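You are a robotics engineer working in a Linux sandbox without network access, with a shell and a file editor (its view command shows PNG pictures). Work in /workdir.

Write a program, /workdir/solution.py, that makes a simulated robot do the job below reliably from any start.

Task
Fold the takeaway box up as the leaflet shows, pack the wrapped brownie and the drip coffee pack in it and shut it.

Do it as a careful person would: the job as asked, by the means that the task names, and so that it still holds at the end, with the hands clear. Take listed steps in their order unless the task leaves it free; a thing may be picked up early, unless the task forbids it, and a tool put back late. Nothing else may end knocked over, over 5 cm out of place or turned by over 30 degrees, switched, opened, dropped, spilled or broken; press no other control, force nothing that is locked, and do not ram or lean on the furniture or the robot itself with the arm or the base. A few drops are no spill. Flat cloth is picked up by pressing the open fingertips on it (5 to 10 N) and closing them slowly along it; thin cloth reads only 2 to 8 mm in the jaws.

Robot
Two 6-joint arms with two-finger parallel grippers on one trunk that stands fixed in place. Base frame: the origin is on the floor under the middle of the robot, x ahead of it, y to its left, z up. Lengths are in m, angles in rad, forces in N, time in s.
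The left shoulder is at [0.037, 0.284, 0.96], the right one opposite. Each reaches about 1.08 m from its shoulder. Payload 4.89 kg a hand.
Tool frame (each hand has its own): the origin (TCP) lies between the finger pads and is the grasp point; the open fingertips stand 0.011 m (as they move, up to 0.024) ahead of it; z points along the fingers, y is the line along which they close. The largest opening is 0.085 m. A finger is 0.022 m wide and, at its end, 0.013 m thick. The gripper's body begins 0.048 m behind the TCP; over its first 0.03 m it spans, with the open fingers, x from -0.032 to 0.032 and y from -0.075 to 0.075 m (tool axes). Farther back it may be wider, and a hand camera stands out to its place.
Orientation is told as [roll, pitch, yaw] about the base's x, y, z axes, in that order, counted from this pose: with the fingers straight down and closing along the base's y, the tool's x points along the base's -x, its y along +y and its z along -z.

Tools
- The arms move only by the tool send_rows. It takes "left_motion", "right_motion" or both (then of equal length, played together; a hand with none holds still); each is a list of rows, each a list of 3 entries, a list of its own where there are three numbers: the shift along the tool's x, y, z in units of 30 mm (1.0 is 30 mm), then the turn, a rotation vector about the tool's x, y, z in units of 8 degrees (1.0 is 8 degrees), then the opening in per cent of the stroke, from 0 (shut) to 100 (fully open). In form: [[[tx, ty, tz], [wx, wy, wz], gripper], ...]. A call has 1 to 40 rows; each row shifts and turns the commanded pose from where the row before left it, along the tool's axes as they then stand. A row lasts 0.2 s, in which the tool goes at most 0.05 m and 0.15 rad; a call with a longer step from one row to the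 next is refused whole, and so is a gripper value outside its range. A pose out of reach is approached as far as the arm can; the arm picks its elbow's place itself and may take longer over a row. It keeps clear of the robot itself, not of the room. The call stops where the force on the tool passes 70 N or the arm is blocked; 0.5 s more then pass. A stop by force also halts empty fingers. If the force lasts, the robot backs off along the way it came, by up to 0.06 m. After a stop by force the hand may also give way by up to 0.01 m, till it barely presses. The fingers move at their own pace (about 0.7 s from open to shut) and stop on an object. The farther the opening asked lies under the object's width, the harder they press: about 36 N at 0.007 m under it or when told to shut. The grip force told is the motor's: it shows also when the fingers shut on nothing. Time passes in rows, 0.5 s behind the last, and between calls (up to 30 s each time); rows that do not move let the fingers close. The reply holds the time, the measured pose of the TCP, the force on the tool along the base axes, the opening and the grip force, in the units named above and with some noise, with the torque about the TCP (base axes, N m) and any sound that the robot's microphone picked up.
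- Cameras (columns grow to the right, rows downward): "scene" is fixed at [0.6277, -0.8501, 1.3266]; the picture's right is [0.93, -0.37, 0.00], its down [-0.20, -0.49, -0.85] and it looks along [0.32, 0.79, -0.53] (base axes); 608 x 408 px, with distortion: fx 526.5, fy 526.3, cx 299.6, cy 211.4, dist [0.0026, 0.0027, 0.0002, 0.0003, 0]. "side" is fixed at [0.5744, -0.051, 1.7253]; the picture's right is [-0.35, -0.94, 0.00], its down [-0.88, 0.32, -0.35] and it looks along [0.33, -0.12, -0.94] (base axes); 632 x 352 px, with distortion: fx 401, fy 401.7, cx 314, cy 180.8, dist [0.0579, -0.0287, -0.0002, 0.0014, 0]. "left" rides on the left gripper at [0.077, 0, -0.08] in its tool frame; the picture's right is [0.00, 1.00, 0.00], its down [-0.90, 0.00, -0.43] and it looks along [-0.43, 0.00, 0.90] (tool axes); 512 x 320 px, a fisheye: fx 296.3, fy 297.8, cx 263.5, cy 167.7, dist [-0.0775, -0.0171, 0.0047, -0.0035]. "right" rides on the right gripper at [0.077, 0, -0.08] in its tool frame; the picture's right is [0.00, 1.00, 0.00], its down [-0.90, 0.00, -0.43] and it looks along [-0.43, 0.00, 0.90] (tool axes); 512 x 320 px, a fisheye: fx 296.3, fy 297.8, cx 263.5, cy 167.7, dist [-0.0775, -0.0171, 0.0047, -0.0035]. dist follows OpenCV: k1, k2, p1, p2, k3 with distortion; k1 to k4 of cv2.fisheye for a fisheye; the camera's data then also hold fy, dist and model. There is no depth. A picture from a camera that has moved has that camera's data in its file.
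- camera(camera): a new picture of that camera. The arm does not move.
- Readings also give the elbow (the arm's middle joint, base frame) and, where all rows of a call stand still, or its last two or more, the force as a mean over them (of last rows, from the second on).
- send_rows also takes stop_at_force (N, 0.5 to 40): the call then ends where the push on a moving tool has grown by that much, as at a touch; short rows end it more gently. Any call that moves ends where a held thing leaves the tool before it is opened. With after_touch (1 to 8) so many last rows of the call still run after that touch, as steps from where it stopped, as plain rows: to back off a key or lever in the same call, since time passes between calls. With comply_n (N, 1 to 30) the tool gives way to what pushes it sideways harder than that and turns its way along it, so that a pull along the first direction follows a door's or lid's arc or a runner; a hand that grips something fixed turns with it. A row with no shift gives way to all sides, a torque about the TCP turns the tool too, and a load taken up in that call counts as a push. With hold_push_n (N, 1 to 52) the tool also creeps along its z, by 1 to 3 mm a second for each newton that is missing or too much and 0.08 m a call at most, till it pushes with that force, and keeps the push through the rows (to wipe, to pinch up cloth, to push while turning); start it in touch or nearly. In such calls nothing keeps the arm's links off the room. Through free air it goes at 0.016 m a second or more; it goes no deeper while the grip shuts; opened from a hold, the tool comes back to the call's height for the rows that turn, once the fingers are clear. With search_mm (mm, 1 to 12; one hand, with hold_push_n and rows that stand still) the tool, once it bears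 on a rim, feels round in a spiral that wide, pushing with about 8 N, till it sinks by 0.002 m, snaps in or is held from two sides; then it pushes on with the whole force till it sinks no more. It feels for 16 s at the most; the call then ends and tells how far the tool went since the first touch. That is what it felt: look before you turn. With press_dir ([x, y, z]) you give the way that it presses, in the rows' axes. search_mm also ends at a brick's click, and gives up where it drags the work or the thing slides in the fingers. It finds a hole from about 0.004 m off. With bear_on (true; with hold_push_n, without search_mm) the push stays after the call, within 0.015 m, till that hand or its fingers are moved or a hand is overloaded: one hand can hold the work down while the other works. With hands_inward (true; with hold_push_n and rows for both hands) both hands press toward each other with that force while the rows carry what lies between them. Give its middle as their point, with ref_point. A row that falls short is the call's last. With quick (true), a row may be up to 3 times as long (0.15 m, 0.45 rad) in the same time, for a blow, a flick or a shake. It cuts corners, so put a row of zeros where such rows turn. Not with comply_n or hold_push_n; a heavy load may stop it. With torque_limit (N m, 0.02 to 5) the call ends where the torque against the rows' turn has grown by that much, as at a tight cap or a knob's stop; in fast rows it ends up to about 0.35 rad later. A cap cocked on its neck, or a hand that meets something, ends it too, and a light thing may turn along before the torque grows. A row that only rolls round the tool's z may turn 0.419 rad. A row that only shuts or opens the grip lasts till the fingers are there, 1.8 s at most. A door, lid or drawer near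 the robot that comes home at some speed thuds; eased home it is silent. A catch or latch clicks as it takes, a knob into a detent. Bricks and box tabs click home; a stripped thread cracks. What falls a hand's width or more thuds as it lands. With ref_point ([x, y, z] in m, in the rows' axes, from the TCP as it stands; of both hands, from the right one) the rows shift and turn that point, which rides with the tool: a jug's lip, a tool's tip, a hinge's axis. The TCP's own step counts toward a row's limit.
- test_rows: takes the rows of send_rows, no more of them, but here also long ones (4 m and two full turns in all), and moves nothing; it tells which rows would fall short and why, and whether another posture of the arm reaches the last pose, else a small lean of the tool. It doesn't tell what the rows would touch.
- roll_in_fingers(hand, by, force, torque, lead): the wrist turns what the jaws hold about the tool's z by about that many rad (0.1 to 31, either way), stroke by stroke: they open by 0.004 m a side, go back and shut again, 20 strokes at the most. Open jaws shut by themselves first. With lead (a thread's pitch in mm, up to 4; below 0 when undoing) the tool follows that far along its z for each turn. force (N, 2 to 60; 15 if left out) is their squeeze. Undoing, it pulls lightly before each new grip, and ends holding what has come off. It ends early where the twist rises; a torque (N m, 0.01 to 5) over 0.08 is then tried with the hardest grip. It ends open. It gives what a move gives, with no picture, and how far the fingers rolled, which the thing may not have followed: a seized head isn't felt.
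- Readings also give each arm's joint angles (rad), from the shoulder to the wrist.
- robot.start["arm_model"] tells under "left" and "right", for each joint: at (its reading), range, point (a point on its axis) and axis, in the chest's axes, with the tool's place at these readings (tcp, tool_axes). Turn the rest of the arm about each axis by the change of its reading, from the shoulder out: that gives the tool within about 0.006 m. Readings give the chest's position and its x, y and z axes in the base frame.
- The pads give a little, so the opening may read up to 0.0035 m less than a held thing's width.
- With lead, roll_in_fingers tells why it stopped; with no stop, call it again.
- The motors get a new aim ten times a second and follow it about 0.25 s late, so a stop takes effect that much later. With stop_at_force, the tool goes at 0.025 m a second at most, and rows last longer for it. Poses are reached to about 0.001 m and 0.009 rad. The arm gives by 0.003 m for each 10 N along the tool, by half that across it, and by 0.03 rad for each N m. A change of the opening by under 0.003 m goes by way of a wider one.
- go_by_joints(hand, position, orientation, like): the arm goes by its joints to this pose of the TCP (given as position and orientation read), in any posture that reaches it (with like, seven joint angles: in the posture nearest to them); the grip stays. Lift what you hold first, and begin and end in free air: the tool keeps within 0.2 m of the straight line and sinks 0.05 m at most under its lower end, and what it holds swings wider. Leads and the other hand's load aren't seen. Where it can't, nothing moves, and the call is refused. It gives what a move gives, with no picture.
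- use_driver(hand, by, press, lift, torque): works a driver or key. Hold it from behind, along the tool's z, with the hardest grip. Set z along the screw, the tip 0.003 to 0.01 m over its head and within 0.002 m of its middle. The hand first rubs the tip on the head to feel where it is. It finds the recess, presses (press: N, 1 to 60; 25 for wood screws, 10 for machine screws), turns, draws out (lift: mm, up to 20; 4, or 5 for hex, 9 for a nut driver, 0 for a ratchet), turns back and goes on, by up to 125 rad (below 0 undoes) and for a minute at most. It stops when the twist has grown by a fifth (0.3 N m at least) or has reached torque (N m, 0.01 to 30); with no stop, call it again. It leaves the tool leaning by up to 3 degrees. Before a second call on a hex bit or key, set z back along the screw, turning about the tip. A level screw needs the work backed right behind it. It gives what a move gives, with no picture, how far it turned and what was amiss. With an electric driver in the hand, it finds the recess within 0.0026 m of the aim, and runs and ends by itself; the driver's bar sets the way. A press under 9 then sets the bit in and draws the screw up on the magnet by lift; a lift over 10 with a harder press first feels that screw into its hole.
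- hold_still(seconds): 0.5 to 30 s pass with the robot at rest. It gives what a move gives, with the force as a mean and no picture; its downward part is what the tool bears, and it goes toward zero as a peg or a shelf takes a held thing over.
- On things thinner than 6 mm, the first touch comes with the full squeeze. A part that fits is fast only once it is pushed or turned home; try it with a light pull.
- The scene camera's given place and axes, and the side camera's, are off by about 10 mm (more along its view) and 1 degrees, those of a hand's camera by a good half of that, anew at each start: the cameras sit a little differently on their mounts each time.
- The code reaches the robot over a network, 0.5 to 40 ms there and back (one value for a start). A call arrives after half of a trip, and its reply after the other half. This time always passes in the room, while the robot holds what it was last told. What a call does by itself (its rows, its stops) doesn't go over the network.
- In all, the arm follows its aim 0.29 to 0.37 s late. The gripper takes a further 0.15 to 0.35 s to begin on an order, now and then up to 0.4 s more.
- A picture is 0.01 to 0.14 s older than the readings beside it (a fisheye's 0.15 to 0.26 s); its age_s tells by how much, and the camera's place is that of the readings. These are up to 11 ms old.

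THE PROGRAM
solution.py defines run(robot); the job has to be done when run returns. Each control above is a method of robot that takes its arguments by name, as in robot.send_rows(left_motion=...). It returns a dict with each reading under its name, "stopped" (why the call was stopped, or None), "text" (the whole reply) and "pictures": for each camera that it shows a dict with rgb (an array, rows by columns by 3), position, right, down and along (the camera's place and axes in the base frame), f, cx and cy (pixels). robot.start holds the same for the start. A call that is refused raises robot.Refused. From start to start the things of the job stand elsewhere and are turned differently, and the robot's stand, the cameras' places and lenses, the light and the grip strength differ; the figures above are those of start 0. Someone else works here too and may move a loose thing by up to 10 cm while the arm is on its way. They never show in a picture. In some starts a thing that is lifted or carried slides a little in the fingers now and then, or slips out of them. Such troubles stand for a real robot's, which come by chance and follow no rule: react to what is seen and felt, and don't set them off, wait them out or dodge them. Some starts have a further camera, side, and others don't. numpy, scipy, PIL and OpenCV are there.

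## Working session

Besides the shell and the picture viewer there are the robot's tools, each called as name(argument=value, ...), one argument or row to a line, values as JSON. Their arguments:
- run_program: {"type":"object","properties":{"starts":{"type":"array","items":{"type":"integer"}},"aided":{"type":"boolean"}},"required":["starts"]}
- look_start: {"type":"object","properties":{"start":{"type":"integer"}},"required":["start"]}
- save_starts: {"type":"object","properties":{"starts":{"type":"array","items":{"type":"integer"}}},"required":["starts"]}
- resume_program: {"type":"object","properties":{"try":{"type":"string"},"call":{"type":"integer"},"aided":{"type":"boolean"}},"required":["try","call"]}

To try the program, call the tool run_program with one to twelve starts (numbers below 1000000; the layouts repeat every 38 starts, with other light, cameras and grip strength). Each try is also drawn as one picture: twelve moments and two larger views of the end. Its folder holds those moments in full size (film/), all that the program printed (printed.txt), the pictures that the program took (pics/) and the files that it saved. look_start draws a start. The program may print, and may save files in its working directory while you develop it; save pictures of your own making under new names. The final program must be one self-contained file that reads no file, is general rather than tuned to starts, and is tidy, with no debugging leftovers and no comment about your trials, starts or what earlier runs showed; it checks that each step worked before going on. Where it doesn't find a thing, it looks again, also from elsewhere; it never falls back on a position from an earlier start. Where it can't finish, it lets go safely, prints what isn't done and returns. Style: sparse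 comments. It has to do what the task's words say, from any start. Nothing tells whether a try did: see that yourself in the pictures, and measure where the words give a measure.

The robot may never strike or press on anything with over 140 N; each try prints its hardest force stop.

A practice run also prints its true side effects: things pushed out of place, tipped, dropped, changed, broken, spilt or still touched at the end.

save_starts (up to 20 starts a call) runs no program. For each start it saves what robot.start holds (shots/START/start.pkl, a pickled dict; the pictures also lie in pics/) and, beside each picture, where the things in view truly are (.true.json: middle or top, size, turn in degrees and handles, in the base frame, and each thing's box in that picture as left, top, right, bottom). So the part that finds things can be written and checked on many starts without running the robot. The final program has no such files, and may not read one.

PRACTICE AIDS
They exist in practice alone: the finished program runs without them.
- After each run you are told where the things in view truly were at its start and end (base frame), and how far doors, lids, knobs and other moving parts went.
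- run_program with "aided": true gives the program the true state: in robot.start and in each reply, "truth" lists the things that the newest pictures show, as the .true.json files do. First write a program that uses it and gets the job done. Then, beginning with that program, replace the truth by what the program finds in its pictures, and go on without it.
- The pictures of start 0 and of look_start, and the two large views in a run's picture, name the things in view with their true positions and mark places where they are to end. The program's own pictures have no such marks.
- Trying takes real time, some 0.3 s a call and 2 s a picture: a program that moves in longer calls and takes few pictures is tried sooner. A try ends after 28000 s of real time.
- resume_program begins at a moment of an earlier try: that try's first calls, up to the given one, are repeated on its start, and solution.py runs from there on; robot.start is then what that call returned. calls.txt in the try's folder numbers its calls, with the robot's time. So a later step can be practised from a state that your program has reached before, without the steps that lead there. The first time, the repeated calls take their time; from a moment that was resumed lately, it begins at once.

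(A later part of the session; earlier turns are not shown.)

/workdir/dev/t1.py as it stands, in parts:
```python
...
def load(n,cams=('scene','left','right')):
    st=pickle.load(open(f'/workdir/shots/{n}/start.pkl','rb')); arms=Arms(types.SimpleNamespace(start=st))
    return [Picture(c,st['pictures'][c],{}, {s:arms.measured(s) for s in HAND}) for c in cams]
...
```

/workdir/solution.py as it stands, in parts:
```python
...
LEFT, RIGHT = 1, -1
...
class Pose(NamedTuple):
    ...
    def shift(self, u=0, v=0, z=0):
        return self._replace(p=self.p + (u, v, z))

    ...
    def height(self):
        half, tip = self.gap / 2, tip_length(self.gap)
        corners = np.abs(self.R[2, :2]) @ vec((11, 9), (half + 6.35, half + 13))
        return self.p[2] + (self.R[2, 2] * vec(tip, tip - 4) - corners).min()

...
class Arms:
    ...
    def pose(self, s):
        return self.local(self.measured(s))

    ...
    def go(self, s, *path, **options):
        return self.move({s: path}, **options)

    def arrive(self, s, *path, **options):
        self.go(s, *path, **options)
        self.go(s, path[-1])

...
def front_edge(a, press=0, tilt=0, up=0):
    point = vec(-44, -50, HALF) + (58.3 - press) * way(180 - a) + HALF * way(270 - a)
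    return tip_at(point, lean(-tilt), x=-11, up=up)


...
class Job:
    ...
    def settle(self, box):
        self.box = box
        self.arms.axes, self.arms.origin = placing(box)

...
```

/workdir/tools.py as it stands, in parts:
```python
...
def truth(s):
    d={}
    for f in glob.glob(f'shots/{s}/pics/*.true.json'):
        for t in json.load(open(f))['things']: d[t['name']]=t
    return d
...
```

```bash
cd /workdir && cat src/f_steps.py src/g_run.py; cat mk.sh lg.sh; cat dev/wrap.py
```

```text
def bite(arms, s, edge, direction, force, clear=0.3):
    """Presses a fingertip's side against the cut edge of a flat panel, so that friction can lift it."""
    start = edge(0, -9).shift(z=9)
    arms.arrive(s, start.shift(z=110), start.shift(z=30), start)
    z = clear + (arms.aim(s).p[2] - edge(0, 0).p[2] if arms.touch(s, -4) else 0)
    arms.go(s, edge(0, -6).shift(z=z), step=5)
    for press in (1, 3.5, 6, 8.5, 11):
        arms.go(s, edge(0, press).shift(z=z), step=3)
        if -arms.force(s) @ direction > force:
            break
    return press, z


def turn_blank(job):
    goal = job.best_place(back_needs())
    swing = goal['yaw'] - job.box['yaw']
    if abs(swing) > 55:
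        pose = tip_at((0, 0, 12), lean(spin=swing / 2), 85)
        job.hold(LEFT, pose, 20, pose.shift(z=70))
        job.slide(LEFT, goal, 20)
        job.arms.lift(LEFT, 70)
        job.look(RIGHT)


def raise_back(job):
    arms, s = job.arms, RIGHT
    job.hold(LEFT, HOLD_FRONT, 40, HOLD_FRONT.shift(z=60))
    job.station(LEFT, 40, back_needs())
    clear_way(job, s)
    press, z = bite(arms, s, lambda a, press: wing_edge(s, 0, a, press), -U, 9)

    def edge(a):
        return wing_edge(s, 0, a, press).shift(z=z)

    def under(back, lid, press=0):
        return wing_edge(s, back, lid, press, 35, 12, 95)

    arms.go(s, *map(edge, (2, 5, 10, 15, 20, 25, 30, 35, 40, 45, 50)), step=8)
    arms.go(s, edge(40), edge(30), edge(25).shift(u=14), under(0, 20, -12))
    arms.go(s, under(0, 20, 4), step=4)
    arms.go(s, *[under(*k, 3) for k in ((3, 28), (10, 35), (20, 42), (30, 48), (40, 53), (50, 58), (65, 65))], step=8)
    arms.go(s, under(50, 55), under(35, 40), under(30, 30).shift(15, -40, 15), under(30, 30).shift(15, -70, 60))
    job.look(s, {'back': 22, 'lid': 40})
    ready = lid_pinch(22, 62, 85, 0)
    arms.arrive(s, ready.shift(-20, -130, 20), ready.shift(v=-90))
    arms.go(s, ready, step=15)
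    job.pinch(s, 1.5, 6, 'the lid')
    arms.go(s, *[lid_pinch(*k) for k in ((40, 70), (60, 80), (90, 88), (105, 85), (120, 80), (138, 75), (148, 72))], step=10)
    arms.go(s, *[lid_pinch(back, 72) for back in (156, 162, 168)], step=5)
    arms.dwell()
    arms.go(s, *[lid_pinch(*k) for k in ((150, 68), (135, 66), (120, 62), (100, 58), (75, 48))], step=10)
    free = lid_pinch(75, 48, 70, 0)
    arms.go(s, free, wait=3)
    arms.go(s, free.shift(-10, -90, 10), free.shift(-30, -130, 50))
    job.look(s, {'back': 85, 'lid': -45})


def raise_front(job):
    arms, s = job.arms, RIGHT
    job.station(LEFT, 40, wall_needs())
    arms.lift(LEFT, 40)
    job.hold(LEFT, HOLD_REAR, 40, HOLD_REAR.shift(u=-30, z=20), HOLD_REAR.shift(u=-20))
    arms.go(s, front_edge(0).shift(-10, -90, 120))
    press, z = bite(arms, s, front_edge, U, 7)

    def edge(a):
        return front_edge(a, press).shift(z=z)

    arms.go(s, *map(edge, (3, 8, 15, 25, 33, 40)), step=8)
    arms.go(s, edge(30), edge(20).shift(u=-12), front_edge(15, -10, 20, 7))
    arms.go(s, *[front_edge(*k, 7) for k in ((15, 3, 20), (22, 3, 28), (30, 2, 36), (38, 2, 45))], step=5)
    arms.go(s, *[front_face(s, a) for a in range(45, 151, 15)], step=10)
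    arms.go(s, front_face(s, 160), front_face(s, 170), step=5)
    arms.dwell()
    arms.go(s, *[front_face(s, a) for a in (160, 140, 120, 100, 80, 70)], step=10)
    arms.go(s, front_face(s, 70).shift(-20, -70, 40))
    job.look(s, {'front': 88})


def fold_ear(job, k, s):
    arms = job.arms

    def face(a):
        return ear_face(k, s, a, np.interp(a, (100, 160), (90, 87)))

    start = face(-50).shift(u=9 * k)
    arms.go(s, start.shift(v=60 * s, z=60), start.shift(v=50 * s, z=35), start.shift(v=35 * s, z=6))
    arms.go(s, start)
    for part in ((-50, -38, -25, -12, 0), (15, 30, 45, 60), (75, 88), (105,), (120, 135, 150, 154)):
        arms.go(s, *map(face, part), step=8)
    arms.dwell()
    arms.go(s, *map(face, (135, 110, 90, 75)), face(75).shift(v=55 * s, z=30), step=12)


def fold_ears(job, s):
    arms = job.arms
    if s == LEFT:
        arms.lift(LEFT, 100)
        arms.move({LEFT: [job.view(LEFT)], RIGHT: [hold_side(RIGHT).shift(z=80)]})
    else:
        arms.lift(LEFT)
    job.hold(-s, hold_side(-s), 35)
    clear_way(job, s)
    for k in (-1, 1):
        fold_ear(job, k, s)
    job.look(s, {('ear', -1, s): 90, ('ear', 1, s): 90})


def square_walls(job):
    arms, s = job.arms, LEFT
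    start = front_face(s, 60)
    arms.go(s, start.shift(-10, 110, 60), start.shift(-10, 110, 30), start.shift(u=-10), start, front_face(s, 74))
    arms.go(s, front_face(s, 84), front_face(s, 97), step=3, stop_at_force=4)
    arms.go(s, front_face(s, 75), step=6)

    def under(back, lid, press=0):
        return wing_edge(s, back, lid, press, 35, 16)

    arms.go(s, start.shift(-10, 110, 60), under(78, -45, -20).shift(v=70), under(78, -45, -20))
    arms.go(s, under(78, -45), under(92, -45), under(92, -25), step=6)
    arms.go(s, under(88, -45, -10), under(88, -45, -15).shift(v=70), step=12)
    job.look(s, {'front': 90, 'back': 90})


def raise_side(job, s):
    arms = job.arms
    clear_way(job, s)
    press, z = bite(arms, s, lambda a, press: side_edge(s, a, press), -s * V, 10, 0.7)
    arms.go(s, *[side_edge(s, a, np.interp(a, (25, 60), (press, 3))).shift(z=z) for a in (3, 8, 15, 25, 33, 40, 48, 54)], step=8)
    arms.go(s, side_edge(s, 40, 1).shift(z=z), side_edge(s, 25, -4).shift(z=z), side_flat(s, 0, 16).shift(v=10 * s))
    arms.go(s, *[side_flat(s, *k) for k in ((0, 16), (2, 22), (8, 28), (18, 34), (30, 40), (48, 42), (60, 42), (75, 40), (92, 38))], step=8)
    arms.dwell()
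    arms.go(s, side_flat(s, 70, 30), side_flat(s, 50, 20), side_flat(s, 45, 15).shift(v=25 * s), side_flat(s, 45, 15).shift(v=45 * s, z=60))
    job.look(s, {('outer', s): 50, ('top', s): 5, ('inner', s): 25})


def lock_side(job, s):
    arms = job.arms
    start = side_face(s, 40, 0, 10, 8, 66, 0)
    arms.go(s, start.shift(v=70 * s, z=70), start.shift(v=70 * s, z=45), start.shift(v=30 * s, z=-5))

    def roll(*stages):
        arms.go(s, *[side_face(s, *k) for k in stages], step=6)

    roll((40, 0, 15, 8, 66, 0), (52, 0, 20, 8, 66, 0), (62, 0, 20, 8, 60, 0))
    roll((72, 0, 20, 8, 52, 0), (82, 0, 20, 8, 44, 0), (88, 1, 22, 8, 38, 0))
    roll((88, 1, 22, 8, 38, 48), (88, 1, 22, 8, 38, 48))
    roll((90, 35, 28, 8, 36, 48), (90, 65, 30, 9, 30, 48))
    roll((90, 95, 32, 10, 20, 48), (90, 108, 36, 11, 16, 48))
    arms.dwell(5)
    roll((90, 88, 48, 20, 16, 48), (90, 80, 58, 32, 14, 48))
    for k in ((38, 25, 7), (28, 19, 3), (18, 17, 0)):
        arms.go(s, side_pinch(s, *k), step=5, wait=3)
    arms.go(s, side_pinch(s, 0, 17, 0), step=5)
    job.pinch(s, 7.5, 12, 'the doubled side wall')
    clicked = False
    while not clicked and arms.force(s)[2] < 50 and arms.pose(s).height() > 7:
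        arms.go(s, arms.aim(s).shift(z=-4), step=2)
        clicked = 'click' in arms.last['text']
    arms.go(s, arms.pose(s).opened(0), step=5)
    arms.grip(s, 30, 3)
    arms.go(s, arms.aim(s).shift(z=70))
    if not clicked:
        raise Failed('the side wall did not click home')
    job.look(s, {('outer', s): 90, ('top', s): 85, ('inner', s): 95})


def grip_wall(job, s):
    arms = job.arms
    arms.arrive(s, wall_grip(s, 30).back(110), wall_grip(s, 30).back(60))
    arms.go(s, wall_grip(s, 30), step=12)
    job.pinch(s, 7.5, 12, 'the side wall')
    arms.bear(s, 12, 3)


def let_wall(job, s):
    arms = job.arms
    arms.go(s, arms.aim(s).shift(z=0.5))
    arms.anchor(s)
    arms.grip(s, 30, 3)
    arms.go(s, wall_grip(s, 30).back(75))
    arms.bearing[s] = False


def fold_flap(job):
    arms, s = job.arms, RIGHT
    job.station(LEFT, 12, wing_needs(s))
    ready = flap_pinch(s, 47, 0, 70)
    arms.go(s, ready.shift(-30, -110, 20), ready.shift(v=-60))
    arms.go(s, ready, step=12)
    job.pinch(s, 1.5, 6, 'the flap')
    arms.go(s, *[flap_pinch(s, 47, a) for a in range(10, 101, 10)], step=10)
    arms.dwell(5)
    arms.go(s, flap_pinch(s, 47, 85), flap_pinch(s, 47, 70), flap_pinch(s, 42, 55))
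    arms.grip(s, 45, 3)
    arms.go(s, arms.aim(s).shift(v=-75))
    job.look(s, {'flap': 56, 'lid': -48})


def fold_wing(job, s):
    arms = job.arms
    job.station(-s, 12, wing_needs(s))
    ready = wing_pinch(s, 44, 0, 55)
    arms.go(s, ready.shift(-30, 100 * s, 20), ready.shift(v=55 * s))
    arms.go(s, ready, step=12)
    job.pinch(s, 1.5, 6, 'the wing')
    arms.go(s, *[wing_pinch(s, 44, a) for a in range(10, 91, 10)], step=10)
    arms.dwell(4)
    arms.go(s, *[wing_pinch(s, 44, a) for a in (78, 64, 51)])
    arms.grip(s, 36, 3)
    arms.go(s, arms.aim(s).back(45), wing_pinch(s, 44, 30, 45).back(50).shift(v=15 * s), wing_face(s, 44, 28).back(30))
    arms.go(s, *[wing_face(s, 44, a) for a in (33, 48, 62, 75, 90, 105, 120)], step=8)
    arms.go(s, *[wing_face(s, 44, a, None) for a in (135, 147, 160)], step=5, wait=3)
    arms.dwell()
    arms.go(s, wing_face(s, 34, 160, None), step=5)
    arms.go(s, wing_face(s, 40, 135), wing_face(s, 42, 110), wing_face(s, 42, 80), wing_face(s, 42, 80).back(50), step=8)
    job.look(s, {('wing', s): 92, 'lid': -52})


def take_left_wall(job):
    grip_wall(job, LEFT)
    job.arms.lift(RIGHT, 90)
    job.look(RIGHT)


def take_right_wall(job):
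    grip_wall(job, RIGHT)
    let_wall(job, LEFT)
    job.look(LEFT)


def free_tray(job):
    job.station(RIGHT, 12, lid_needs())
    let_wall(job, RIGHT)
    job.arms.move({s: [aside(s)] for s in HAND})


def on_board(job, name):
    """A pack's middle and the direction of its length, in the box's frame."""
    item, arms = job.items[name], job.arms
    return arms.axes.T @ (placing(item)[1] - arms.origin), item['yaw'] - job.box['yaw']


def pack_corners(name, middle, yaw):
    return middle + item_shape({'x': 0, 'y': 0, 'z': 0, 'yaw': yaw, 'size': SIZES[name]})[0]


def in_way(name, middle, yaw, margin=0):
    """Whether a pack lies where the hands work low over the board."""
    corners = pack_corners(name, middle, yaw)[:4]
    rim = np.linspace(corners, np.roll(corners, 1, axis=0), 5).reshape(-1, 3)
    return any(((rim[:, 0] > near - margin) & (rim[:, 0] < far + margin) & (np.abs(rim[:, 1]) < width + margin)).any()
               for near, far, width in ((-115, 115, 240), (-20, 20, 305), (0, 240, 140)))


def best_grip(job, s, name, middle, yaw):
    """The easier grip of a pack's two ends, with its strain."""
    shoulder = job.arms.axes.T @ (SHOULDER * (1, s, 1) - job.arms.origin)
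    grips = [item_grip(name, middle, along) for along in (heading(yaw), -heading(yaw)) if along @ unit(middle - shoulder) > -0.3]
    return min(((job.strain(s, grip.shift(z=45)) + 0.1 * np.linalg.norm(grip.p - shoulder) / 50, grip) for grip in grips), key=lambda pair: pair[0])


def best_shove(job, s, name, fault):
    """The start and end of a push along the board after which fault(middle, yaw) is least."""
    (middle, yaw), (axes, origin), options = on_board(job, name), placing(job.table), []
    for bearing, distance in product(range(0, 360, 20), (30, 55, 80, 110)):
        push, goal = heading(bearing), middle + distance * heading(bearing)
        depth, across, _ = ((job.arms.origin + pack_corners(name, goal, yaw) @ job.arms.axes.T - origin) @ axes).T
        cost = fault(goal, yaw) + distance / 100 + max(30 - depth.min(), depth.max() - 415, np.abs(across).max() - 365, 0) / 5
        rear = ((pack_corners(name, middle, yaw) - middle) @ push).min()
        for tilt in (0, 20, 40):
            R = lean(-tilt, spin=0)
            start = tip_at(middle + (rear - 21 - tilt / 4) * push, turn(Z, wrap(bearing, 180)) @ R, 30).at_height(5)
            end = start.shift(*(distance + 10) * push)
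            crowding = max(190 - abs(start.p[1]), 0) / 10 * (start.p[0] < 200)
            options.append((cost + crowding + tilt / 100 + job.strain(s, start.shift(z=45)) + job.strain(s, end), start, end))
    return min(options, key=lambda option: option[0])[1:]


def approach(job, s, name, plan):
    """Hovers over the first pose of plan() until the pack is seen to lie as planned, then returns the plan."""
    arms = job.arms
    for _ in range(6):
        before, pose = placing(job.items[name])[1], plan()[0]
        arms.arrive(s, *[pose.shift(z=100)] * int(np.linalg.norm(arms.aim(s).p - pose.p) > 90), pose.shift(z=40), wait=1)
        if job.spot(name, [job.picture(HAND[s])], before, 160):
            if np.linalg.norm(placing(job.items[name])[1] - before) < 12:
                return plan()
        else:
            arms.go(s, pose.shift(z=100))
            if not job.seek(s, name):
                break
    raise Failed(f'the {name} was not found')


def shove(job, s, name, fault):
    arms = job.arms
    start, end = approach(job, s, name, lambda: best_shove(job, s, name, fault))
    arms.go(s, start.shift(z=40))
    arms.go(s, start.shift(z=22))
    if not arms.touch(s, 5):
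        arms.go(s, end, step=5, stop_at_force=6)
    arms.go(s, arms.aim(s).shift(*6 * unit(start.p - end.p)), arms.aim(s).shift(z=100))
    job.seek(s, name)


def clear_way(job, s):
    for name in list(job.items):
        for _ in range(3):
            middle, yaw = on_board(job, name)
            if middle[1] * s > 0 and in_way(name, middle, yaw):
                shove(job, s, name, lambda middle, yaw: 5 * in_way(name, middle, yaw, 15))


def item_grip(name, middle, along):
    """The hand leans back along the pack, so that the pack's far end hangs low under an upright hand."""
    tilt = GRIP_TILTS[name]
    R = frame(along * sin(tilt) - Z * cos(tilt), np.cross(Z, along))
    return tip_at(middle - along * (SIZES[name][0] / 2 - 22), R, 47).at_height(2).opened(75)


def item_place(s, z, gap):
    return tip_at((0, 14 * s, z), lean(spin=-90 * s), 47).opened(gap)


def pack(job, name):
    arms, width = job.arms, SIZES[name][1]
    if name not in job.items and not any(job.seek(s, name) for s in HAND):
        raise Failed(f'the {name} was not found')
    s = LEFT if on_board(job, name)[0][1] > 0 else RIGHT
    job.seek(s, name)
    for _ in range(3):
        if job.strain(s, best_grip(job, s, name, *on_board(job, name))[1]) > 1:
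            shove(job, s, name, lambda middle, yaw: 3 * job.strain(s, best_grip(job, s, name, middle, yaw)[1]))
    grip, = approach(job, s, name, lambda: best_grip(job, s, name, *on_board(job, name))[1:])
    arms.go(s, grip.shift(z=25))
    arms.go(s, grip, step=5, stop_at_force=4)
    gap = width - 5
    arms.grip(s, gap, 5)
    print('grip', arms.gap(s), arms.last[HAND[s] + '_grasp_force'])
    arms.carrying = True
    held, over = grip.opened(gap), item_place(s, 125, gap)
    beside = over.shift(v=140 * s)
    half_way = Pose((held.p + beside.p) / 2 * (1, 1, 0) + 105 * Z, lean(), gap)
    arms.arrive(s, held.shift(z=35), half_way, beside, over, item_place(s, 85, gap), step=25)
    print('grip', arms.gap(s), arms.last[HAND[s] + '_grasp_force'])
    job.picture(HAND[s])
    arms.go(s, item_place(s, 47, gap), step=4, stop_at_force=2.5)
    arms.carrying = False
    arms.grip(s, width + 4, 5)
    arms.go(s, arms.aim(s).shift(z=6), step=6)
    arms.grip(s, 30)
    arms.go(s, arms.aim(s).shift(z=90))
    job.picture(HAND[s])
    del job.items[name]
    job.look(s)
    arms.go(s, aside(s))


def swing_lid(job):
    arms, s = job.arms, LEFT
    job.hold(RIGHT, wall_top(RIGHT).shift(z=8), 30, wall_top(RIGHT).shift(v=-50, z=80))
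    start = lid_back(s, 34).shift(u=12)
    arms.go(s, start.shift(-40, 150, 60), start.shift(v=110, z=20), start)
    arms.go(s, *[lid_back(s, a) for a in (40, 52, 65, 78, 91, 105, 120, 135, 150, 160, 168)], step=10)
    arms.dwell()
    arms.go(s, lid_back(s, 150), lid_back(s, 130), lid_back(s, 120).shift(z=25), step=10)
    job.look(s, {'lid': 48})


def tuck_flap(job):
    arms, s = job.arms, LEFT
    slope = job.box['back'] + job.box['lid']
    u, _, z = LID_HINGE + LID * way(slope) + FLAP * way(slope + job.box['flap'])
    start = flap_tip(s, u - 14, z - 15, 24)
    arms.arrive(s, start.shift(-25, 80, 60), start.shift(-20, 0, 40), start)
    arms.go(s, *[flap_tip(s, u + a * (-38 - u), z - 15 + b * (79 - z), tilt)
                 for a, b, tilt in ((0, 0, 24), (0.27, 0.48, 20), (0.62, 0.83, 12), (1, 1, 2))], step=5)
    arms.bear(s, 15)
    arms.lift(RIGHT)
    arms.go(RIGHT, lid_top(RIGHT, 10, 125).shift(v=-55), lid_top(RIGHT, 10, 125))
    arms.go(RIGHT, *[lid_top(RIGHT, *k) for k in ((10, 100), (8, 90), (6, 82), (4, 76))], step=4)
    arms.lift(s, 8)
    arms.go(s, arms.aim(s).shift(-25, 0, 4), arms.aim(s).shift(-25, 90, 50))
    arms.go(RIGHT, *[lid_top(RIGHT, *k) for k in ((0, 70), (-3, 66), (-6, 63), (-8, 60), (-8, 58))], step=4)
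    arms.dwell()
    arms.lift(RIGHT, 25)
    arms.go(RIGHT, wall_top(RIGHT).shift(v=-30, z=50))
    job.look(s, {'back': 82, 'lid': 99, 'flap': 79})


def square_box(job):
    arms, s = job.arms, LEFT
    job.hold(RIGHT, wall_top(RIGHT).shift(z=8), 30)
    arms.go(s, back_face(s, 70).shift(v=60, z=70), back_face(s, 70).shift(z=30), back_face(s, 70))
    for u in (54, 49, 46, 44.5, 43):
        arms.go(s, back_face(s, u), step=4)
        if arms.force(s)[0] > 4.5:
            break
    arms.dwell(4)
    arms.go(s, back_face(s, 62), step=5)
    arms.go(s, back_face(s, 62).shift(z=60))
    arms.lift(RIGHT)
    arms.go(RIGHT, aside(RIGHT).shift(u=40, v=60))
    job.look(s, {'back': 90, 'lid': 91, 'flap': 88})


STEPS = (('find the blank', lambda job: job.survey()),
         ('turn the blank', turn_blank),
         ('raise the back wall', raise_back),
         ('raise the front wall', raise_front),
         ('fold the right ears', fold_ears, RIGHT),
         ('fold the left ears', fold_ears, LEFT),
         ('square the walls', square_walls),
         ('raise the left side', raise_side, LEFT),
         ('lock the left side', lock_side, LEFT),
         ('take the left wall', take_left_wall),
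         ('raise the right side', raise_side, RIGHT),
         ('lock the right side', lock_side, RIGHT),
         ('fold the flap', fold_flap),
         ('fold the right wing', fold_wing, RIGHT),
         ('take the right wall', take_right_wall),
         ('fold the left wing', fold_wing, LEFT),
         ('free the tray', free_tray),
         ('pack the coffee', pack, 'coffee'),
         ('pack the brownie', pack, 'brownie'),
         ('swing the lid', swing_lid),
         ('tuck the flap', tuck_flap),
         ('square the box', square_box))
#!/bin/bash
# mk.sh LAST [run step]
cd /workdir
(cat src/*.py dev/wrap.py; echo; echo "LAST = ${1:-99}"; if [ -n "$2" ]; then echo "RESUME = $(cat runs/$2*/state_$(printf %02d $3).txt)"; else echo "RESUME = None"; fi) > solution.py
python3 -m py_compile solution.py
[ -n "$2" ] && echo $(basename runs/$2*) $(cut -c1-20 runs/$2*/state_$(printf %02d $3).txt)
exit 0
#!/bin/bash
# lg.sh run from to
awk -v a=$2 -v b=$3 '$1>=a && $1<=b' runs/$1*/log.txt | sed -E 's/ [lr] p=[^ ]* h=[^ ]* g=[^ ]* (F=[^ ]*)/ o\1/g; s/<[a-z_]*:[0-9]*<[a-z_]*:[0-9]* / /' | cut -c1-${4:-210}


# ---- development wrapper ----
import pickle, time, traceback
NAMES = {'front wall': 'front', 'back wall': 'back', 'lid': 'lid', 'tuck flap': 'flap'}
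for _s, _n in HAND.items():
    NAMES.update({f'{_n} front ear': ('ear', -1, _s), f'{_n} back ear': ('ear', 1, _s), f'{_n} outer wall': ('outer', _s), f'{_n} wall top': ('top', _s), f'{_n} inner wall': ('inner', _s), f'{_n} lid wing': ('wing', _s)})


def short(k):
    return k if isinstance(k, str) else (k[0][0] + ('F' if k[1] < 0 else 'B') * (len(k) == 3) + 'RL'[k[-1] > 0])


class Spy:
    def __init__(self, robot, calls):
        self.r, self.start, self.calls, self.truth, self.fresh, self.last, self.log = robot, robot.start, calls, {}, {}, robot.start, open('log.txt', 'w')
        self.job, self.shots = None, []
        self.note(robot.start)

    def note(self, rep):
        self.fresh = {}
        for t in rep.get('truth') or []:
            n = t['name'].replace('takeaway box ', '')
            self.fresh[NAMES.get(n, n)] = t
        self.truth.update(self.fresh)

    def __getattr__(self, name):
        def call(**kw):
            rep = getattr(self.r, name)(**kw)
            self.calls += 1
            self.note(rep)
            if name == 'camera':
                self.shots.append((self.calls, kw['camera'], rep['pictures'][kw['camera']], {s: tuple(self.job.arms.measured(s)) for s in HAND}))
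                return rep
            self.last = rep
            a = self.job.arms; keep = a.last; a.last = rep
            ex = [l for l in rep['text'].split('\n') if 'heard' in l or 'short by' in l]
            import sys
            f = sys._getframe(1); where = []
            while f:
                if f.f_code.co_name not in ('move', 'go', 'arrive', 'call', 'run', '<module>', '<lambda>') and f.f_globals is globals(): where.append(f'{f.f_code.co_name}:{f.f_lineno}')
                f = f.f_back
            self.log.write(f"{self.calls} t={rep['clock']:.0f} {'<'.join(where[:3])} " + ' '.join(
                f"{HAND[s][0]}{'*' * (HAND[s] + '_motion' in kw)} p={np.round(a.pose(s).p).astype(int).tolist()} h={a.pose(s).height():.1f} g={a.gap(s):.1f}/{rep[HAND[s] + '_grasp_force']:.0f} F={np.round(a.force(s)).astype(int).tolist()}".replace(', ', ',') for s in HAND)
                + ' ' + ','.join(f"{short(k)}={t['now']:.0f}" for k, t in self.fresh.items() if abs(t.get('now', 0)) > 1) + f" {rep['stopped'] or ''} {' '.join(ex)[:150]}\n")
            self.log.flush()
            a.last = keep
            return rep
        return call


def box_error(spy, box):
    t = spy.truth.get('takeaway box')
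    if not t:
        return None
    d = turn(Z, box['yaw']).T @ (placing(box)[1] - 1000 * vec(*t['centre']) + 1.5 * Z)
    return vec(d[0], d[1], box['z'] - 748, wrap(box['yaw'] - t['yaw'] - 90))


def report(job, tag):
    spy, box = job.robot, job.box
    e = box_error(spy, box)
    its = ' '.join(f"{n[:3]}{np.round([i['x'] - 1e3 * t['centre'][0], i['y'] - 1e3 * t['centre'][1], wrap(i['yaw'] - t['yaw'], 180)]).astype(int).tolist()}" for n, i in job.items.items() for k, t in spy.fresh.items() if isinstance(k, str) and n in k)
    print(f"#{spy.calls} t={spy.last['clock']:.0f} {tag} at {box['x']:.0f},{box['y']:.0f},{box['yaw']:.0f} err", None if e is None else np.round(e, 1).tolist(), its,
          ' '.join(f"{short(k)}={box[k]:.0f}/{'%.0f' % spy.fresh[k]['now'] if k in spy.fresh else '?'}" for k in CREASES if box[k] or k in spy.fresh and abs(spy.fresh[k]['now']) > 4).replace(', ', ','))


class DevJob(Job):
    def fit_box(self, pictures, box, doubtful):
        r = super().fit_box(pictures, box, doubtful)
        spy = self.robot
        shots = [(n, c, {k: v for k, v in d.items() if k != 'rgb'}, h) for n, c, d, h in spy.shots[-len(pictures):]]
        pickle.dump(dict(shots=shots, mounts=self.mounts, guess=box, doubtful=doubtful, fit=r, truth=spy.truth, fresh=list(spy.fresh), table=self.table, items=self.items), open(f'look_{spy.calls:04d}.pkl', 'wb'))
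        self.share = r[0]
        return r

    def look(self, s, *a, **k):
        r = super().look(s, *a, **k)
        report(self, f'look {self.share:.2f}')
        return r

    def survey(self):
        try:
            super().survey()
        finally:
            pickle.dump(dict(shots=[(n, c, {k: v for k, v in d.items() if k != 'rgb'}, h) for n, c, d, h in self.robot.shots], truth=self.robot.truth), open('survey.pkl', 'wb'))
        report(self, 'survey')
        print('table', {k: round(float(v)) for k, v in self.table.items()}, 'mounts', np.round(list(self.mounts.values()), 1).tolist(), list(self.items))


def plain(x):
    if isinstance(x, dict):
        return {k: plain(v) for k, v in x.items()}
    return round(float(x), 3) if isinstance(x, (float, np.floating, np.integer)) else x


def run(robot):
    spy = Spy(robot, RESUME['calls'] if RESUME else 0)
    job = spy.job = DevJob(spy)
    t0 = time.time()
    if RESUME:
        job.__dict__.update(RESUME['job'])
        job.settle(job.box)
        job.arms.bearing = RESUME['bearing']
        for s in HAND:
            job.arms.aims[s] = job.arms.aims[s].opened(RESUME['gaps'][s])
    if 'experiment' in globals():
        return experiment(job, spy)
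    try:
        for i in range(RESUME['step'] if RESUME else 0, min(LAST + 1, len(STEPS))):
            what, step, *args = STEPS[i]
            state = dict(calls=spy.calls, step=i, job={k: plain(v) for k, v in job.__dict__.items() if k not in ('robot', 'arms', 'share')}, bearing=job.arms.bearing, gaps={s: float(job.arms.aims[s].gap) for s in HAND})
            open(f'state_{i:02d}.txt', 'w').write(repr(state))
            print(f'== {i} {what} (call {spy.calls})')
            step(job, *args)
        state = dict(calls=spy.calls, step=i + 1, job={k: plain(v) for k, v in job.__dict__.items() if k not in ('robot', 'arms', 'share')}, bearing=job.arms.bearing, gaps={s: float(job.arms.aims[s].gap) for s in HAND})
        open(f'state_{i + 1:02d}.txt', 'w').write(repr(state))
    except Exception as err:
        print('FAILED at call', spy.calls, repr(err)[:300], [f'{f.name}:{f.lineno}' for f in traceback.extract_tb(err.__traceback__)][1:])
        spy.camera(camera='scene')
    print('real', round(time.time() - t0), 'sim', spy.last['clock'])
```

```bash
cd /workdir && grep -h "height" runs/06*/printed.txt | head -50; ls runs | tail -12; cat dev/x1.py
```

```text
touch height 1.11 true 2.85
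bear height true 1.79
touch height 1.03 true 2.77
bear height true 1.8
touch height 0.84 true 2.58
bear height true 1.92
touch height 1.06 true 2.8
bear height true 2.02
touch height 0.96 true 2.89
bear height true 2.11
060_start2
061_start2
062_start2
063_start2
064_start0
064_start1
064_start16
064_start8
065_start16
065_start2
066_start2
067_start2

def experiment(job, spy):
    arms, s = job.arms, RIGHT
    t = spy.truth['takeaway box']
    job.settle(job.box | dict(x=t['centre'][0] * 1e3, y=t['centre'][1] * 1e3, z=748, yaw=-6.5))
    kinds = {'wing': (lambda a, p: wing_edge(s, 0, a, p), -U, 'lid'), 'side': (lambda a, p: side_edge(s, a, p), V, ('inner', s))}
    for kind, (edge, d, key) in kinds.items():
        arms.go(s, edge(0, -9).shift(z=60))
        arms.go(s, edge(0, -9).shift(z=9))
        spy.camera(camera='scene')
        for rep in range(3):
            for force, step, clear in ((9, 8, .3), (16, 8, .3), (9, 1.5, .3), (9, 8, -1)):
                arms.arrive(s, edge(0, -9).shift(z=4))
                z = clear + edge(0, 0).p[2] - edge(0, 0).height() + 0 - edge(0, 0).p[2]
                arms.go(s, edge(0, -6).shift(z=z), step=5)
                for press in (1, 3.5, 6, 8.5, 11, 13):
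                    arms.go(s, edge(0, press).shift(z=z), step=3)
                    if -arms.force(s) @ d > force: break
                o = f'{kind} f={force} st={step} c={clear} | p={press} h={arms.pose(s).height():.1f} F={np.round(arms.force(s)).astype(int)}'
                for A in ((2, 5), (10, 16)):
                    arms.go(s, *[edge(a, press).shift(z=z) for a in A], step=step)
                    o += f" | h={arms.pose(s).height():.1f} F={np.round(arms.force(s)).astype(int)} a={spy.truth.get(key, {}).get('now', -99):.1f}"
                arms.go(s, edge(8, press - 2).shift(z=z), edge(3, -9).shift(z=z + 2))
                print(o, f"rest {spy.truth.get(key, {}).get('now', -99):.1f}")
```

```bash
cd /workdir && cat runs/065_start16/printed.txt | cut -c1-260; ./lg.sh 065_start16 60 100
```

```text
== 0 find the blank (call 0)
#12 t=17 survey at 800,10,0 err [0.4, 0.3, 1.7, 0.1] cof[3, 0, 0] bro[4, 5, -1] 
table {'x': 665, 'y': 10, 'z': 750, 'yaw': 0} mounts [5.2, 3.1, 2.6, 0.7, -0.3, -0.5, -0.3, 3.7, 9.0, 3.3, -0.1, 0.3, 0.2, -0.2] ['coffee', 'brownie']
== 1 turn the blank (call 12)
== 2 raise the back wall (call 12)
touch height 1.11 true 2.85
bear height true 1.79
#19 t=31 look 0.84 at 802,11,0 err [1.7, 0.5, 1.7, 0.1] cof[3, 0, 0] bro[4, 5, -1] 
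#24 t=39 look 0.71 at 758,11,-11 err [0.3, 0.0, 1.7, -0.2] cof[3, 0, 0] bro[4, 5, -1] 
#37 t=63 look 0.61 at 757,11,-12 err [0.1, 0.1, 1.7, 0.3] cof[3, 0, 0] bro[4, 5, -1] back=21/22 lid=39/38
#49 t=98 look 0.35 at 760,10,-12 err [3.0, -0.2, 1.7, -0.1] cof[3, 0, 0] bro[4, 5, -1] back=83/77 lid=-44/-38 eBL=0/-30 eBR=0/-29
== 3 raise the front wall (call 49)
#54 t=106 look 0.24 at 755,12,-10 err [2.3, 0.2, 1.7, -0.1] cof[3, 0, 0] bro[4, 5, -1] back=82/77 lid=-44/-39 eBL=0/-29 eBR=0/-29
touch height 1.03 true 2.77
bear height true 1.8
#63 t=119 look 0.07 at 753,12,-10 err [0.9, -0.5, 1.7, 0.3] cof[3, 0, 0] bro[4, 5, -1] back=79/77 lid=-42/-39 eBL=0/-29 eBR=0/-29
#80 t=154 look 0.15 at 753,12,-9 err [0.1, 0.2, 1.7, 0.6] cof[3, 0, 0] bro[4, 5, -1] back=78/77 lid=-41/-39 eBL=0/-29 eBR=0/-29
== 4 fold the right ears (call 80)
touch height 0.84 true 2.58
bear height true 1.92
#89 t=166 look 0.12 at 753,12,-9 err [0.5, 0.5, 1.7, -0.3] cof[3, 0, 0] bro[4, 5, -1] back=78/77 lid=-40/-39 eBL=0/-29 eBR=0/-29
#109 t=215 look 0.62 at 752,13,-9 err [0.4, 0.7, 1.7, -0.2] cof[3, 0, 0] bro[4, 5, -1] back=78/78 lid=-40/-39 eBL=0/-29 eBR=89/89
== 5 fold the left ears (call 109)
touch height 1.06 true 2.8
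bear height true 2.02
#118 t=230 look 0.48 at 752,13,-9 err [0.7, -0.3, 1.7, 0.0] cof[3, 0, 0] bro[4, 5, -1] back=78/78 lid=-39/-39 eBL=0/-29 eBR=89/89
#138 t=279 look 0.60 at 752,13,-9 err [0.7, 0.3, 1.7, 0.1] cof[3, 0, 0] bro[4, 5, -1] back=78/77 lid=-40/-39 eBL=89/89 eBR=89/89
== 6 square the walls (call 138)
#146 t=298 look 0.60 at 751,13,-9 err [0.1, -1.0, 1.7, -0.0] cof[3, 0, 0] bro[4, 5, -1] back=89/88 lid=-38/-38 eBL=88/89 eBR=89/89
== 7 raise the left side (call 146)
#159 t=332 look 0.63 at 751,13,-9 err [0.2, -1.3, 1.7, -0.4] cof[3, 0, 0] bro[4, 5, -1] back=88/88 lid=-39/-38 eBL=87/? oL=48/? iL=24/19 eBR=89/89
== 8 lock the left side (call 159)
FAILED at call 172 Failed('the doubled side wall was missed') ['lock_side:968', 'pinch:811']
real 691 sim 359.7
60 t=116 push:406 l* p=[26,71,11] h=0.1 g=85.5 F=[2,-2,38] oF=[0,0,0] eBL=-29,back=77,lid=-39,eBR=-29  
61 t=118 push:406 l* p=[26,71,11] h=0.1 g=85.5 F=[-1,1,39] oF=[0,-1,0] eBL=-29,back=77,lid=-39,eBR=-29  
62 t=119 look:717 oF=[-2,0,39] r* p=[-28,-149,193] h=157.3 g=84.9 F=[0,-1,0] eBL=-29,back=77,lid=-39,eBR=-29  
64 t=121 raise_front:876 oF=[0,0,39] r* p=[-124,-142,145] h=120.6 g=0.0 F=[0,0,0] eBL=-29,back=77,lid=-39,eBR=-29  
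65 t=123 bite:817<raise_front:877 oF=[-2,0,40] r* p=[-124,-49,34] h=9.6 g=0.0 F=[0,0,0] eBL=-29,back=77,lid=-39  
66 t=124 bite:817<raise_front:877 oF=[-1,0,39] r* p=[-123,-50,33] h=9.1 g=0.0 F=[1,0,1] eBL=-29,back=77,lid=-39  
67 t=126 touch:403 oF=[0,1,39] r* p=[-123,-50,19] h=-5.1 g=0.0 F=[0,0,0] eBL=-29,back=77,lid=-39  
68 t=127 bite:819<raise_front:877 oF=[-1,1,39] r* p=[-120,-51,24] h=-0.3 g=0.0 F=[-1,0,0] eBL=-29,back=77,lid=-39  
69 t=128 bite:821<raise_front:877 oF=[-1,0,39] r* p=[-113,-50,23] h=-0.6 g=0.0 F=[-3,1,1] eBL=-29,back=77,lid=-39  
70 t=129 bite:821<raise_front:877 oF=[1,1,39] r* p=[-112,-51,23] h=-1.2 g=0.0 F=[-9,-3,0] eBL=-29,back=77,lid=-39  
71 t=131 raise_front:882 oF=[1,0,39] r* p=[-98,-51,59] h=35.4 g=0.0 F=[0,0,0] eBL=-29,back=77,lid=-39  
72 t=132 raise_front:883 oF=[0,0,38] r* p=[-125,-50,30] h=4.2 g=0.0 F=[-1,0,0] eBL=-29,back=77,lid=-39  
73 t=135 raise_front:884 oF=[1,0,39] r* p=[-109,-49,40] h=15.1 g=0.0 F=[0,-1,0] eBL=-29,back=77,lid=-39  
74 t=138 raise_front:885 oF=[0,0,39] r* p=[-16,-57,49] h=22.3 g=0.0 F=[0,0,0] eBL=-29,back=77,eBR=-29  
75 t=140 raise_front:886 oF=[0,0,40] r* p=[-8,-58,36] h=9.4 g=0.0 F=[0,0,0] eBL=-29,back=77,eBR=-29  
76 t=148 dwell:425<raise_front:887 oF=[0,0,40] oF=[-1,0,0] eBL=-29,back=77,eBR=-29  
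77 t=151 raise_front:888 oF=[1,0,38] r* p=[-87,-50,57] h=31.8 g=0.0 F=[0,0,0] eBL=-29,back=77,lid=-39  
78 t=152 raise_front:889 oF=[1,1,40] r* p=[-106,-120,98] h=72.4 g=0.0 F=[0,0,0] eBL=-29,back=77,lid=-39  
79 t=154 look:717 oF=[1,-1,39] r* p=[-26,-149,194] h=158.5 g=85.2 F=[0,0,0] eBL=-29,back=77,lid=-39,eBR=-29  
81 t=157 lift:420<fold_ears:914 l* p=[25,71,21] h=10.2 g=85.3 F=[-1,0,0] oF=[0,1,1] eBL=-29,back=77,lid=-39,flap=-1  
82 t=158 hold:759<fold_ears:915 l* p=[0,80,23] h=11.6 g=85.3 F=[0,0,0] oF=[0,0,0] eBL=-29,back=77,lid=-39,eBR=-29  
83 t=159 hold:759<fold_ears:915 l* p=[0,81,22] h=11.5 g=85.3 F=[0,0,0] oF=[0,0,0] eBL=-29,back=77,lid=-39,eBR=-29  
84 t=160 touch:403 l* p=[1,80,12] h=0.8 g=85.3 F=[-1,0,1] oF=[0,0,-1] eBL=-29,back=77,lid=-39,eBR=-29 stopped in row 6 (left hand): the force on the tool changed by as much as was asked; the commanded pose now 
85 t=163 push:406 l* p=[1,80,11] h=0.2 g=85.7 F=[-12,2,33] oF=[0,-1,1] eBL=-29,back=77,lid=-39,eBR=-29  
86 t=164 push:406 l* p=[1,81,11] h=0.0 g=85.7 F=[4,-1,35] oF=[0,0,-1] eBL=-29,back=77,lid=-39,eBR=-29  
87 t=165 push:406 l* p=[1,80,11] h=0.1 g=85.7 F=[0,1,34] oF=[0,0,0] eBL=-29,back=77,lid=-39,eBR=-29  
88 t=166 look:717 oF=[0,1,34] r* p=[-26,-149,194] h=158.7 g=85.2 F=[0,0,-1] eBL=-29,back=77,lid=-39,eBR=-29  
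90 t=169 fold_ear:900<fold_ears:918 oF=[-3,1,36] r* p=[-96,-156,38] h=15.3 g=0.0 F=[0,-1,0] eBL=-29,back=77  
91 t=170 fold_ear:901<fold_ears:918 oF=[1,0,34] r* p=[-98,-119,34] h=11.5 g=0.0 F=[1,1,0] eBL=-29,back=77  
92 t=172 fold_ear:903<fold_ears:918 oF=[0,0,35] r* p=[-60,-133,30] h=7.7 g=0.0 F=[0,1,1] eBL=-29,back=77  
93 t=175 fold_ear:903<fold_ears:918 oF=[0,1,35] r* p=[-24,-125,36] h=12.5 g=0.0 F=[1,0,-1] eBL=-29,eBR=-29,back=77  
94 t=176 fold_ear:903<fold_ears:918 oF=[1,0,34] r* p=[-16,-109,42] h=17.7 g=0.0 F=[0,0,0] eBL=-29,eBR=-29,back=77  
95 t=177 fold_ear:903<fold_ears:918 oF=[1,0,35] r* p=[-13,-103,44] h=19.3 g=0.0 F=[0,1,0] eBL=-29,eBR=-29,back=77  
96 t=179 fold_ear:903<fold_ears:918 oF=[0,2,35] r* p=[-18,-77,37] h=11.6 g=0.0 F=[-1,1,-1] eBL=-29,eBR=-29,back=77  
97 t=187 dwell:425 oF=[0,0,34] oF=[0,0,0] eBL=-29,eBR=-29,back=77  
98 t=190 fold_ear:905<fold_ears:918 oF=[1,1,35] r* p=[-20,-175,68] h=44.2 g=0.0 F=[0,0,0] eBL=-29,back=77  
99 t=192 fold_ear:900<fold_ears:918 oF=[0,0,35] r* p=[95,-155,36] h=13.7 g=0.0 F=[0,0,0] eBL=-29,eBR=-29,back=77  
100 t=193 fold_ear:901<fold_ears:918 oF=[0,1,34] r* p=[96,-121,32] h=10.1 g=0.0 F=[-1,0,0] eBR=-29,eBL=-29,back=77  
```

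```bash
cd /workdir && cat runs/067_start2/printed.txt | cut -c1-200; sed -n 64,72p runs/065_start16/calls.txt | cut -c1-300; ls runs/065_start16 | head -50
```

```text
wing f=9 st=8 c=0.3 | p=6 h=2.4 F=[13 -1  0] | h=6.6 F=[10 -2  0] a=1.6 | h=19.4 F=[11 -1  2] a=5.5 rest 0.5
wing f=16 st=8 c=0.3 | p=8.5 h=1.3 F=[19 -4  1] | h=6.7 F=[19 -5  1] a=3.5 | h=19.3 F=[17 -5  3] a=9.0 rest 0.3
wing f=9 st=1.5 c=0.3 | p=3.5 h=0.7 F=[11  1  0] | h=5.1 F=[ 9 -1  0] a=1.2 | h=19.1 F=[ 9 -3  1] a=5.1 rest 0.3
wing f=9 st=8 c=-1 | p=6 h=0.3 F=[12  1  0] | h=4.9 F=[12  0  0] a=1.4 | h=16.8 F=[11 -2  1] a=5.0 rest 0.5
wing f=9 st=8 c=0.3 | p=6 h=0.3 F=[11  1  0] | h=6.1 F=[15  0  0] a=2.4 | h=19.2 F=[12  0  1] a=5.5 rest 0.3
wing f=16 st=8 c=0.3 | p=8.5 h=2.5 F=[17  0  1] | h=7.3 F=[15  0  1] a=2.9 | h=19.9 F=[17  0  1] a=8.7 rest 0.4
wing f=9 st=1.5 c=0.3 | p=6 h=0.8 F=[10 -1  1] | h=6.2 F=[12  0  0] a=1.8 | h=19.3 F=[10 -1  0] a=5.1 rest 0.3
wing f=9 st=8 c=-1 | p=6 h=0.3 F=[11 -1  2] | h=3.9 F=[ 9 -1  0] a=0.8 | h=16.0 F=[11 -1  1] a=4.5 rest 0.7
wing f=9 st=8 c=0.3 | p=6 h=0.6 F=[11  1  0] | h=6.4 F=[14  0  1] a=2.3 | h=20.2 F=[13  0  1] a=6.4 rest 0.3
wing f=16 st=8 c=0.3 | p=11 h=0.5 F=[20 -2  1] | h=6.2 F=[19 -3  0] a=3.2 | h=18.2 F=[20 -2  2] a=9.5 rest 0.5
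wing f=9 st=1.5 c=0.3 | p=8.5 h=0.4 F=[14  0  1] | h=5.4 F=[11 -2  0] a=1.6 | h=18.3 F=[12 -1  1] a=5.4 rest 0.3
wing f=9 st=8 c=-1 | p=6 h=0.3 F=[11  1  2] | h=4.4 F=[8 0 0] a=1.1 | h=17.0 F=[ 9 -1  0] a=4.3 rest 0.4
side f=9 st=8 c=0.3 | p=3.5 h=-0.2 F=[  2 -11   4] | h=3.4 F=[  2 -10   0] a=1.7 | h=15.1 F=[ 3 -9  1] a=7.7 rest 1.1
side f=16 st=8 c=0.3 | p=8.5 h=-0.1 F=[  1 -20   2] | h=3.6 F=[  3 -17   2] a=3.6 | h=14.3 F=[  0 -16   4] a=9.6 rest 0.9
side f=9 st=1.5 c=0.3 | p=3.5 h=1.2 F=[  1 -10   1] | h=5.9 F=[-2 -8  0] a=2.3 | h=15.5 F=[-2 -6  1] a=7.0 rest 1.0
side f=9 st=8 c=-1 | p=6 h=-0.2 F=[ -2 -14   2] | h=4.1 F=[  1 -12   1] a=3.7 | h=14.8 F=[  0 -12   2] a=9.4 rest 0.9
side f=9 st=8 c=0.3 | p=6 h=-0.2 F=[ -2 -10   2] | h=4.4 F=[-2 -7  0] a=1.6 | h=14.7 F=[-3 -9  2] a=9.0 rest 0.9
side f=16 st=8 c=0.3 | p=8.5 h=0.1 F=[  1 -18   0] | h=5.1 F=[  0 -18   1] a=4.3 | h=16.3 F=[  0 -16   4] a=10.2 rest 0.8
side f=9 st=1.5 c=0.3 | p=6 h=1.0 F=[ -1 -12   0] | h=4.5 F=[ -3 -14   1] a=3.7 | h=14.6 F=[ -1 -11   2] a=8.6 rest 0.9
side f=9 st=8 c=-1 | p=6 h=-0.0 F=[  0 -13   1] | h=3.6 F=[  1 -11   1] a=2.1 | h=14.9 F=[-1 -9  2] a=9.3 rest 0.9
side f=9 st=8 c=0.3 | p=6 h=-0.0 F=[ -2 -13   0] | h=4.8 F=[ -3 -12   1] a=4.1 | h=15.9 F=[ -2 -11   2] a=9.8 rest 0.8
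side f=16 st=8 c=0.3 | p=8.5 h=0.1 F=[ -2 -20   0] | h=5.5 F=[  3 -17   1] a=4.3 | h=14.8 F=[ -2 -15   3] a=9.2 rest 0.9
side f=9 st=1.5 c=0.3 | p=6 h=0.0 F=[  0 -13   2] | h=4.5 F=[-2 -7  1] a=1.8 | h=15.2 F=[-1 -9  1] a=8.8 rest 0.8
side f=9 st=8 c=-1 | p=6 h=-0.2 F=[ -2 -14   3] | h=4.5 F=[  2 -10   1] a=2.0 | h=15.7 F=[ 0 -9  1] a=9.2 rest 0.9
64 121.2 s send_rows
65 123.2 s send_rows
66 124.0 s send_rows
67 125.6 s send_rows
68 126.6 s send_rows
69 127.8 s send_rows
70 128.6 s send_rows
71 130.6 s send_rows
72 132.2 s send_rows
calls.txt
film
film.png
log.txt
look_0019.pkl
look_0024.pkl
look_0037.pkl
look_0049.pkl
look_0054.pkl
look_0063.pkl
look_0080.pkl
look_0089.pkl
look_0109.pkl
look_0118.pkl
look_0138.pkl
look_0146.pkl
look_0159.pkl
pics
printed.txt
solution.py
state_00.txt
state_01.txt
state_02.txt
state_03.txt
state_04.txt
state_05.txt
state_06.txt
state_07.txt
state_08.txt
survey.pkl
```

```bash
cd /workdir && cat > dev/x2.py <<'EOF'

def experiment(job, spy):
    arms, s = job.arms, RIGHT
    spy.camera(camera='right')
    t = spy.truth['takeaway box']
    job.settle(job.box | dict(x=t['centre'][0] * 1e3, y=t['centre'][1] * 1e3, z=748, yaw=t['yaw'] + 90))
    d, key = U, 'front'
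    arms.go(s, front_edge(0).shift(-10, -90, 120))
    arms.go(s, front_edge(0, -9).shift(z=60))
    arms.go(s, front_edge(0, -9).shift(z=9))
    spy.camera(camera='scene')
    for rep in range(2):
        for force, tilt, clear in ((7, 0, .3), (12, 0, .3), (7, 0, -1), (12, 0, -1), (7, 0, -3), (7, 15, .3), (12, 15, .3), (7, 15, -1), (7, 15, -3)):
            edge = lambda a, p: front_edge(a, p, tilt)
            arms.arrive(s, edge(0, -9).shift(z=4))
            z = clear - edge(0, 0).height()
            arms.arrive(s, edge(0, -6).shift(z=z), step=5)
            for press in (1, 3.5, 6, 8.5, 11, 13):
                arms.go(s, edge(0, press).shift(z=z), step=3)
                if -arms.force(s) @ d > force: break
            o = f'f={force} t={tilt} c={clear} | p={press} h={arms.pose(s).height():.1f} F={np.round(arms.force(s)).astype(int)}'
            for A in ((3,), (8,), (15,)):
                arms.go(s, *[edge(a, press).shift(z=z) for a in A], step=8)
                o += f" | h={arms.pose(s).height():.1f} F={np.round(arms.force(s)).astype(int)} a={spy.truth.get(key, {}).get('now', -99):.1f}"
            arms.go(s, edge(8, press - 2).shift(z=z), edge(3, -9).shift(z=z + 2))
            print(o, f"rest {spy.truth.get(key, {}).get('now', -99):.1f}")
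EOF
./mk.sh 99 065_start16 3 && cat dev/x2.py >> solution.py && grep -n "yaw" dev/wrap.py | head -3; python3 - <<'EOF'
import pickle
d=pickle.load(open('/workdir/runs/065_start16/look_0063.pkl','rb'))
print(d['truth']['takeaway box'], d['fit'][1]['yaw'])
EOF
```

```text
065_start16 {'calls': 49, 'step'
56:    d = turn(Z, box['yaw']).T @ (placing(box)[1] - 1000 * vec(*t['centre']) + 1.5 * Z)
57:    return vec(d[0], d[1], box['z'] - 748, wrap(box['yaw'] - t['yaw'] - 90))
63:    its = ' '.join(f"{n[:3]}{np.round([i['x'] - 1e3 * t['centre'][0], i['y'] - 1e3 * t['centre'][1], wrap(i['yaw'] - t['yaw'], 180)]).astype(int).tolist()}" for n, i in job.items.items() for k, t in spy.fresh.items() if isinstance(k, str) and n in k)
{'name': 'takeaway box', 'centre': [0.752, 0.013, 0.749], 'size': [0.176, 0.088, 0.003], 'yaw': -100.0, 'tilt': 0, 'foot_top_z': [0.748, 0.751]} -9.318885047532167
```

```bash
cd /workdir && sed -i "s/job.settle(job.box | dict(x=t\['centre'\]\[0\] \* 1e3, y=t\['centre'\]\[1\] \* 1e3, z=748, yaw=t\['yaw'\] + 90))/job.settle(job.box | dict(z=748))/" dev/x2.py && ./mk.sh 99 065_start16 4 && cat dev/x2.py >> solution.py && tail -22 solution.py | head -8
```

```text
065_start16 {'calls': 80, 'step'
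    t = spy.truth['takeaway box']
    job.settle(job.box | dict(z=748))
    d, key = U, 'front'
    arms.go(s, front_edge(0).shift(-10, -90, 120))
    arms.go(s, front_edge(0, -9).shift(z=60))
    arms.go(s, front_edge(0, -9).shift(z=9))
    spy.camera(camera='scene')
    for rep in range(2):
```

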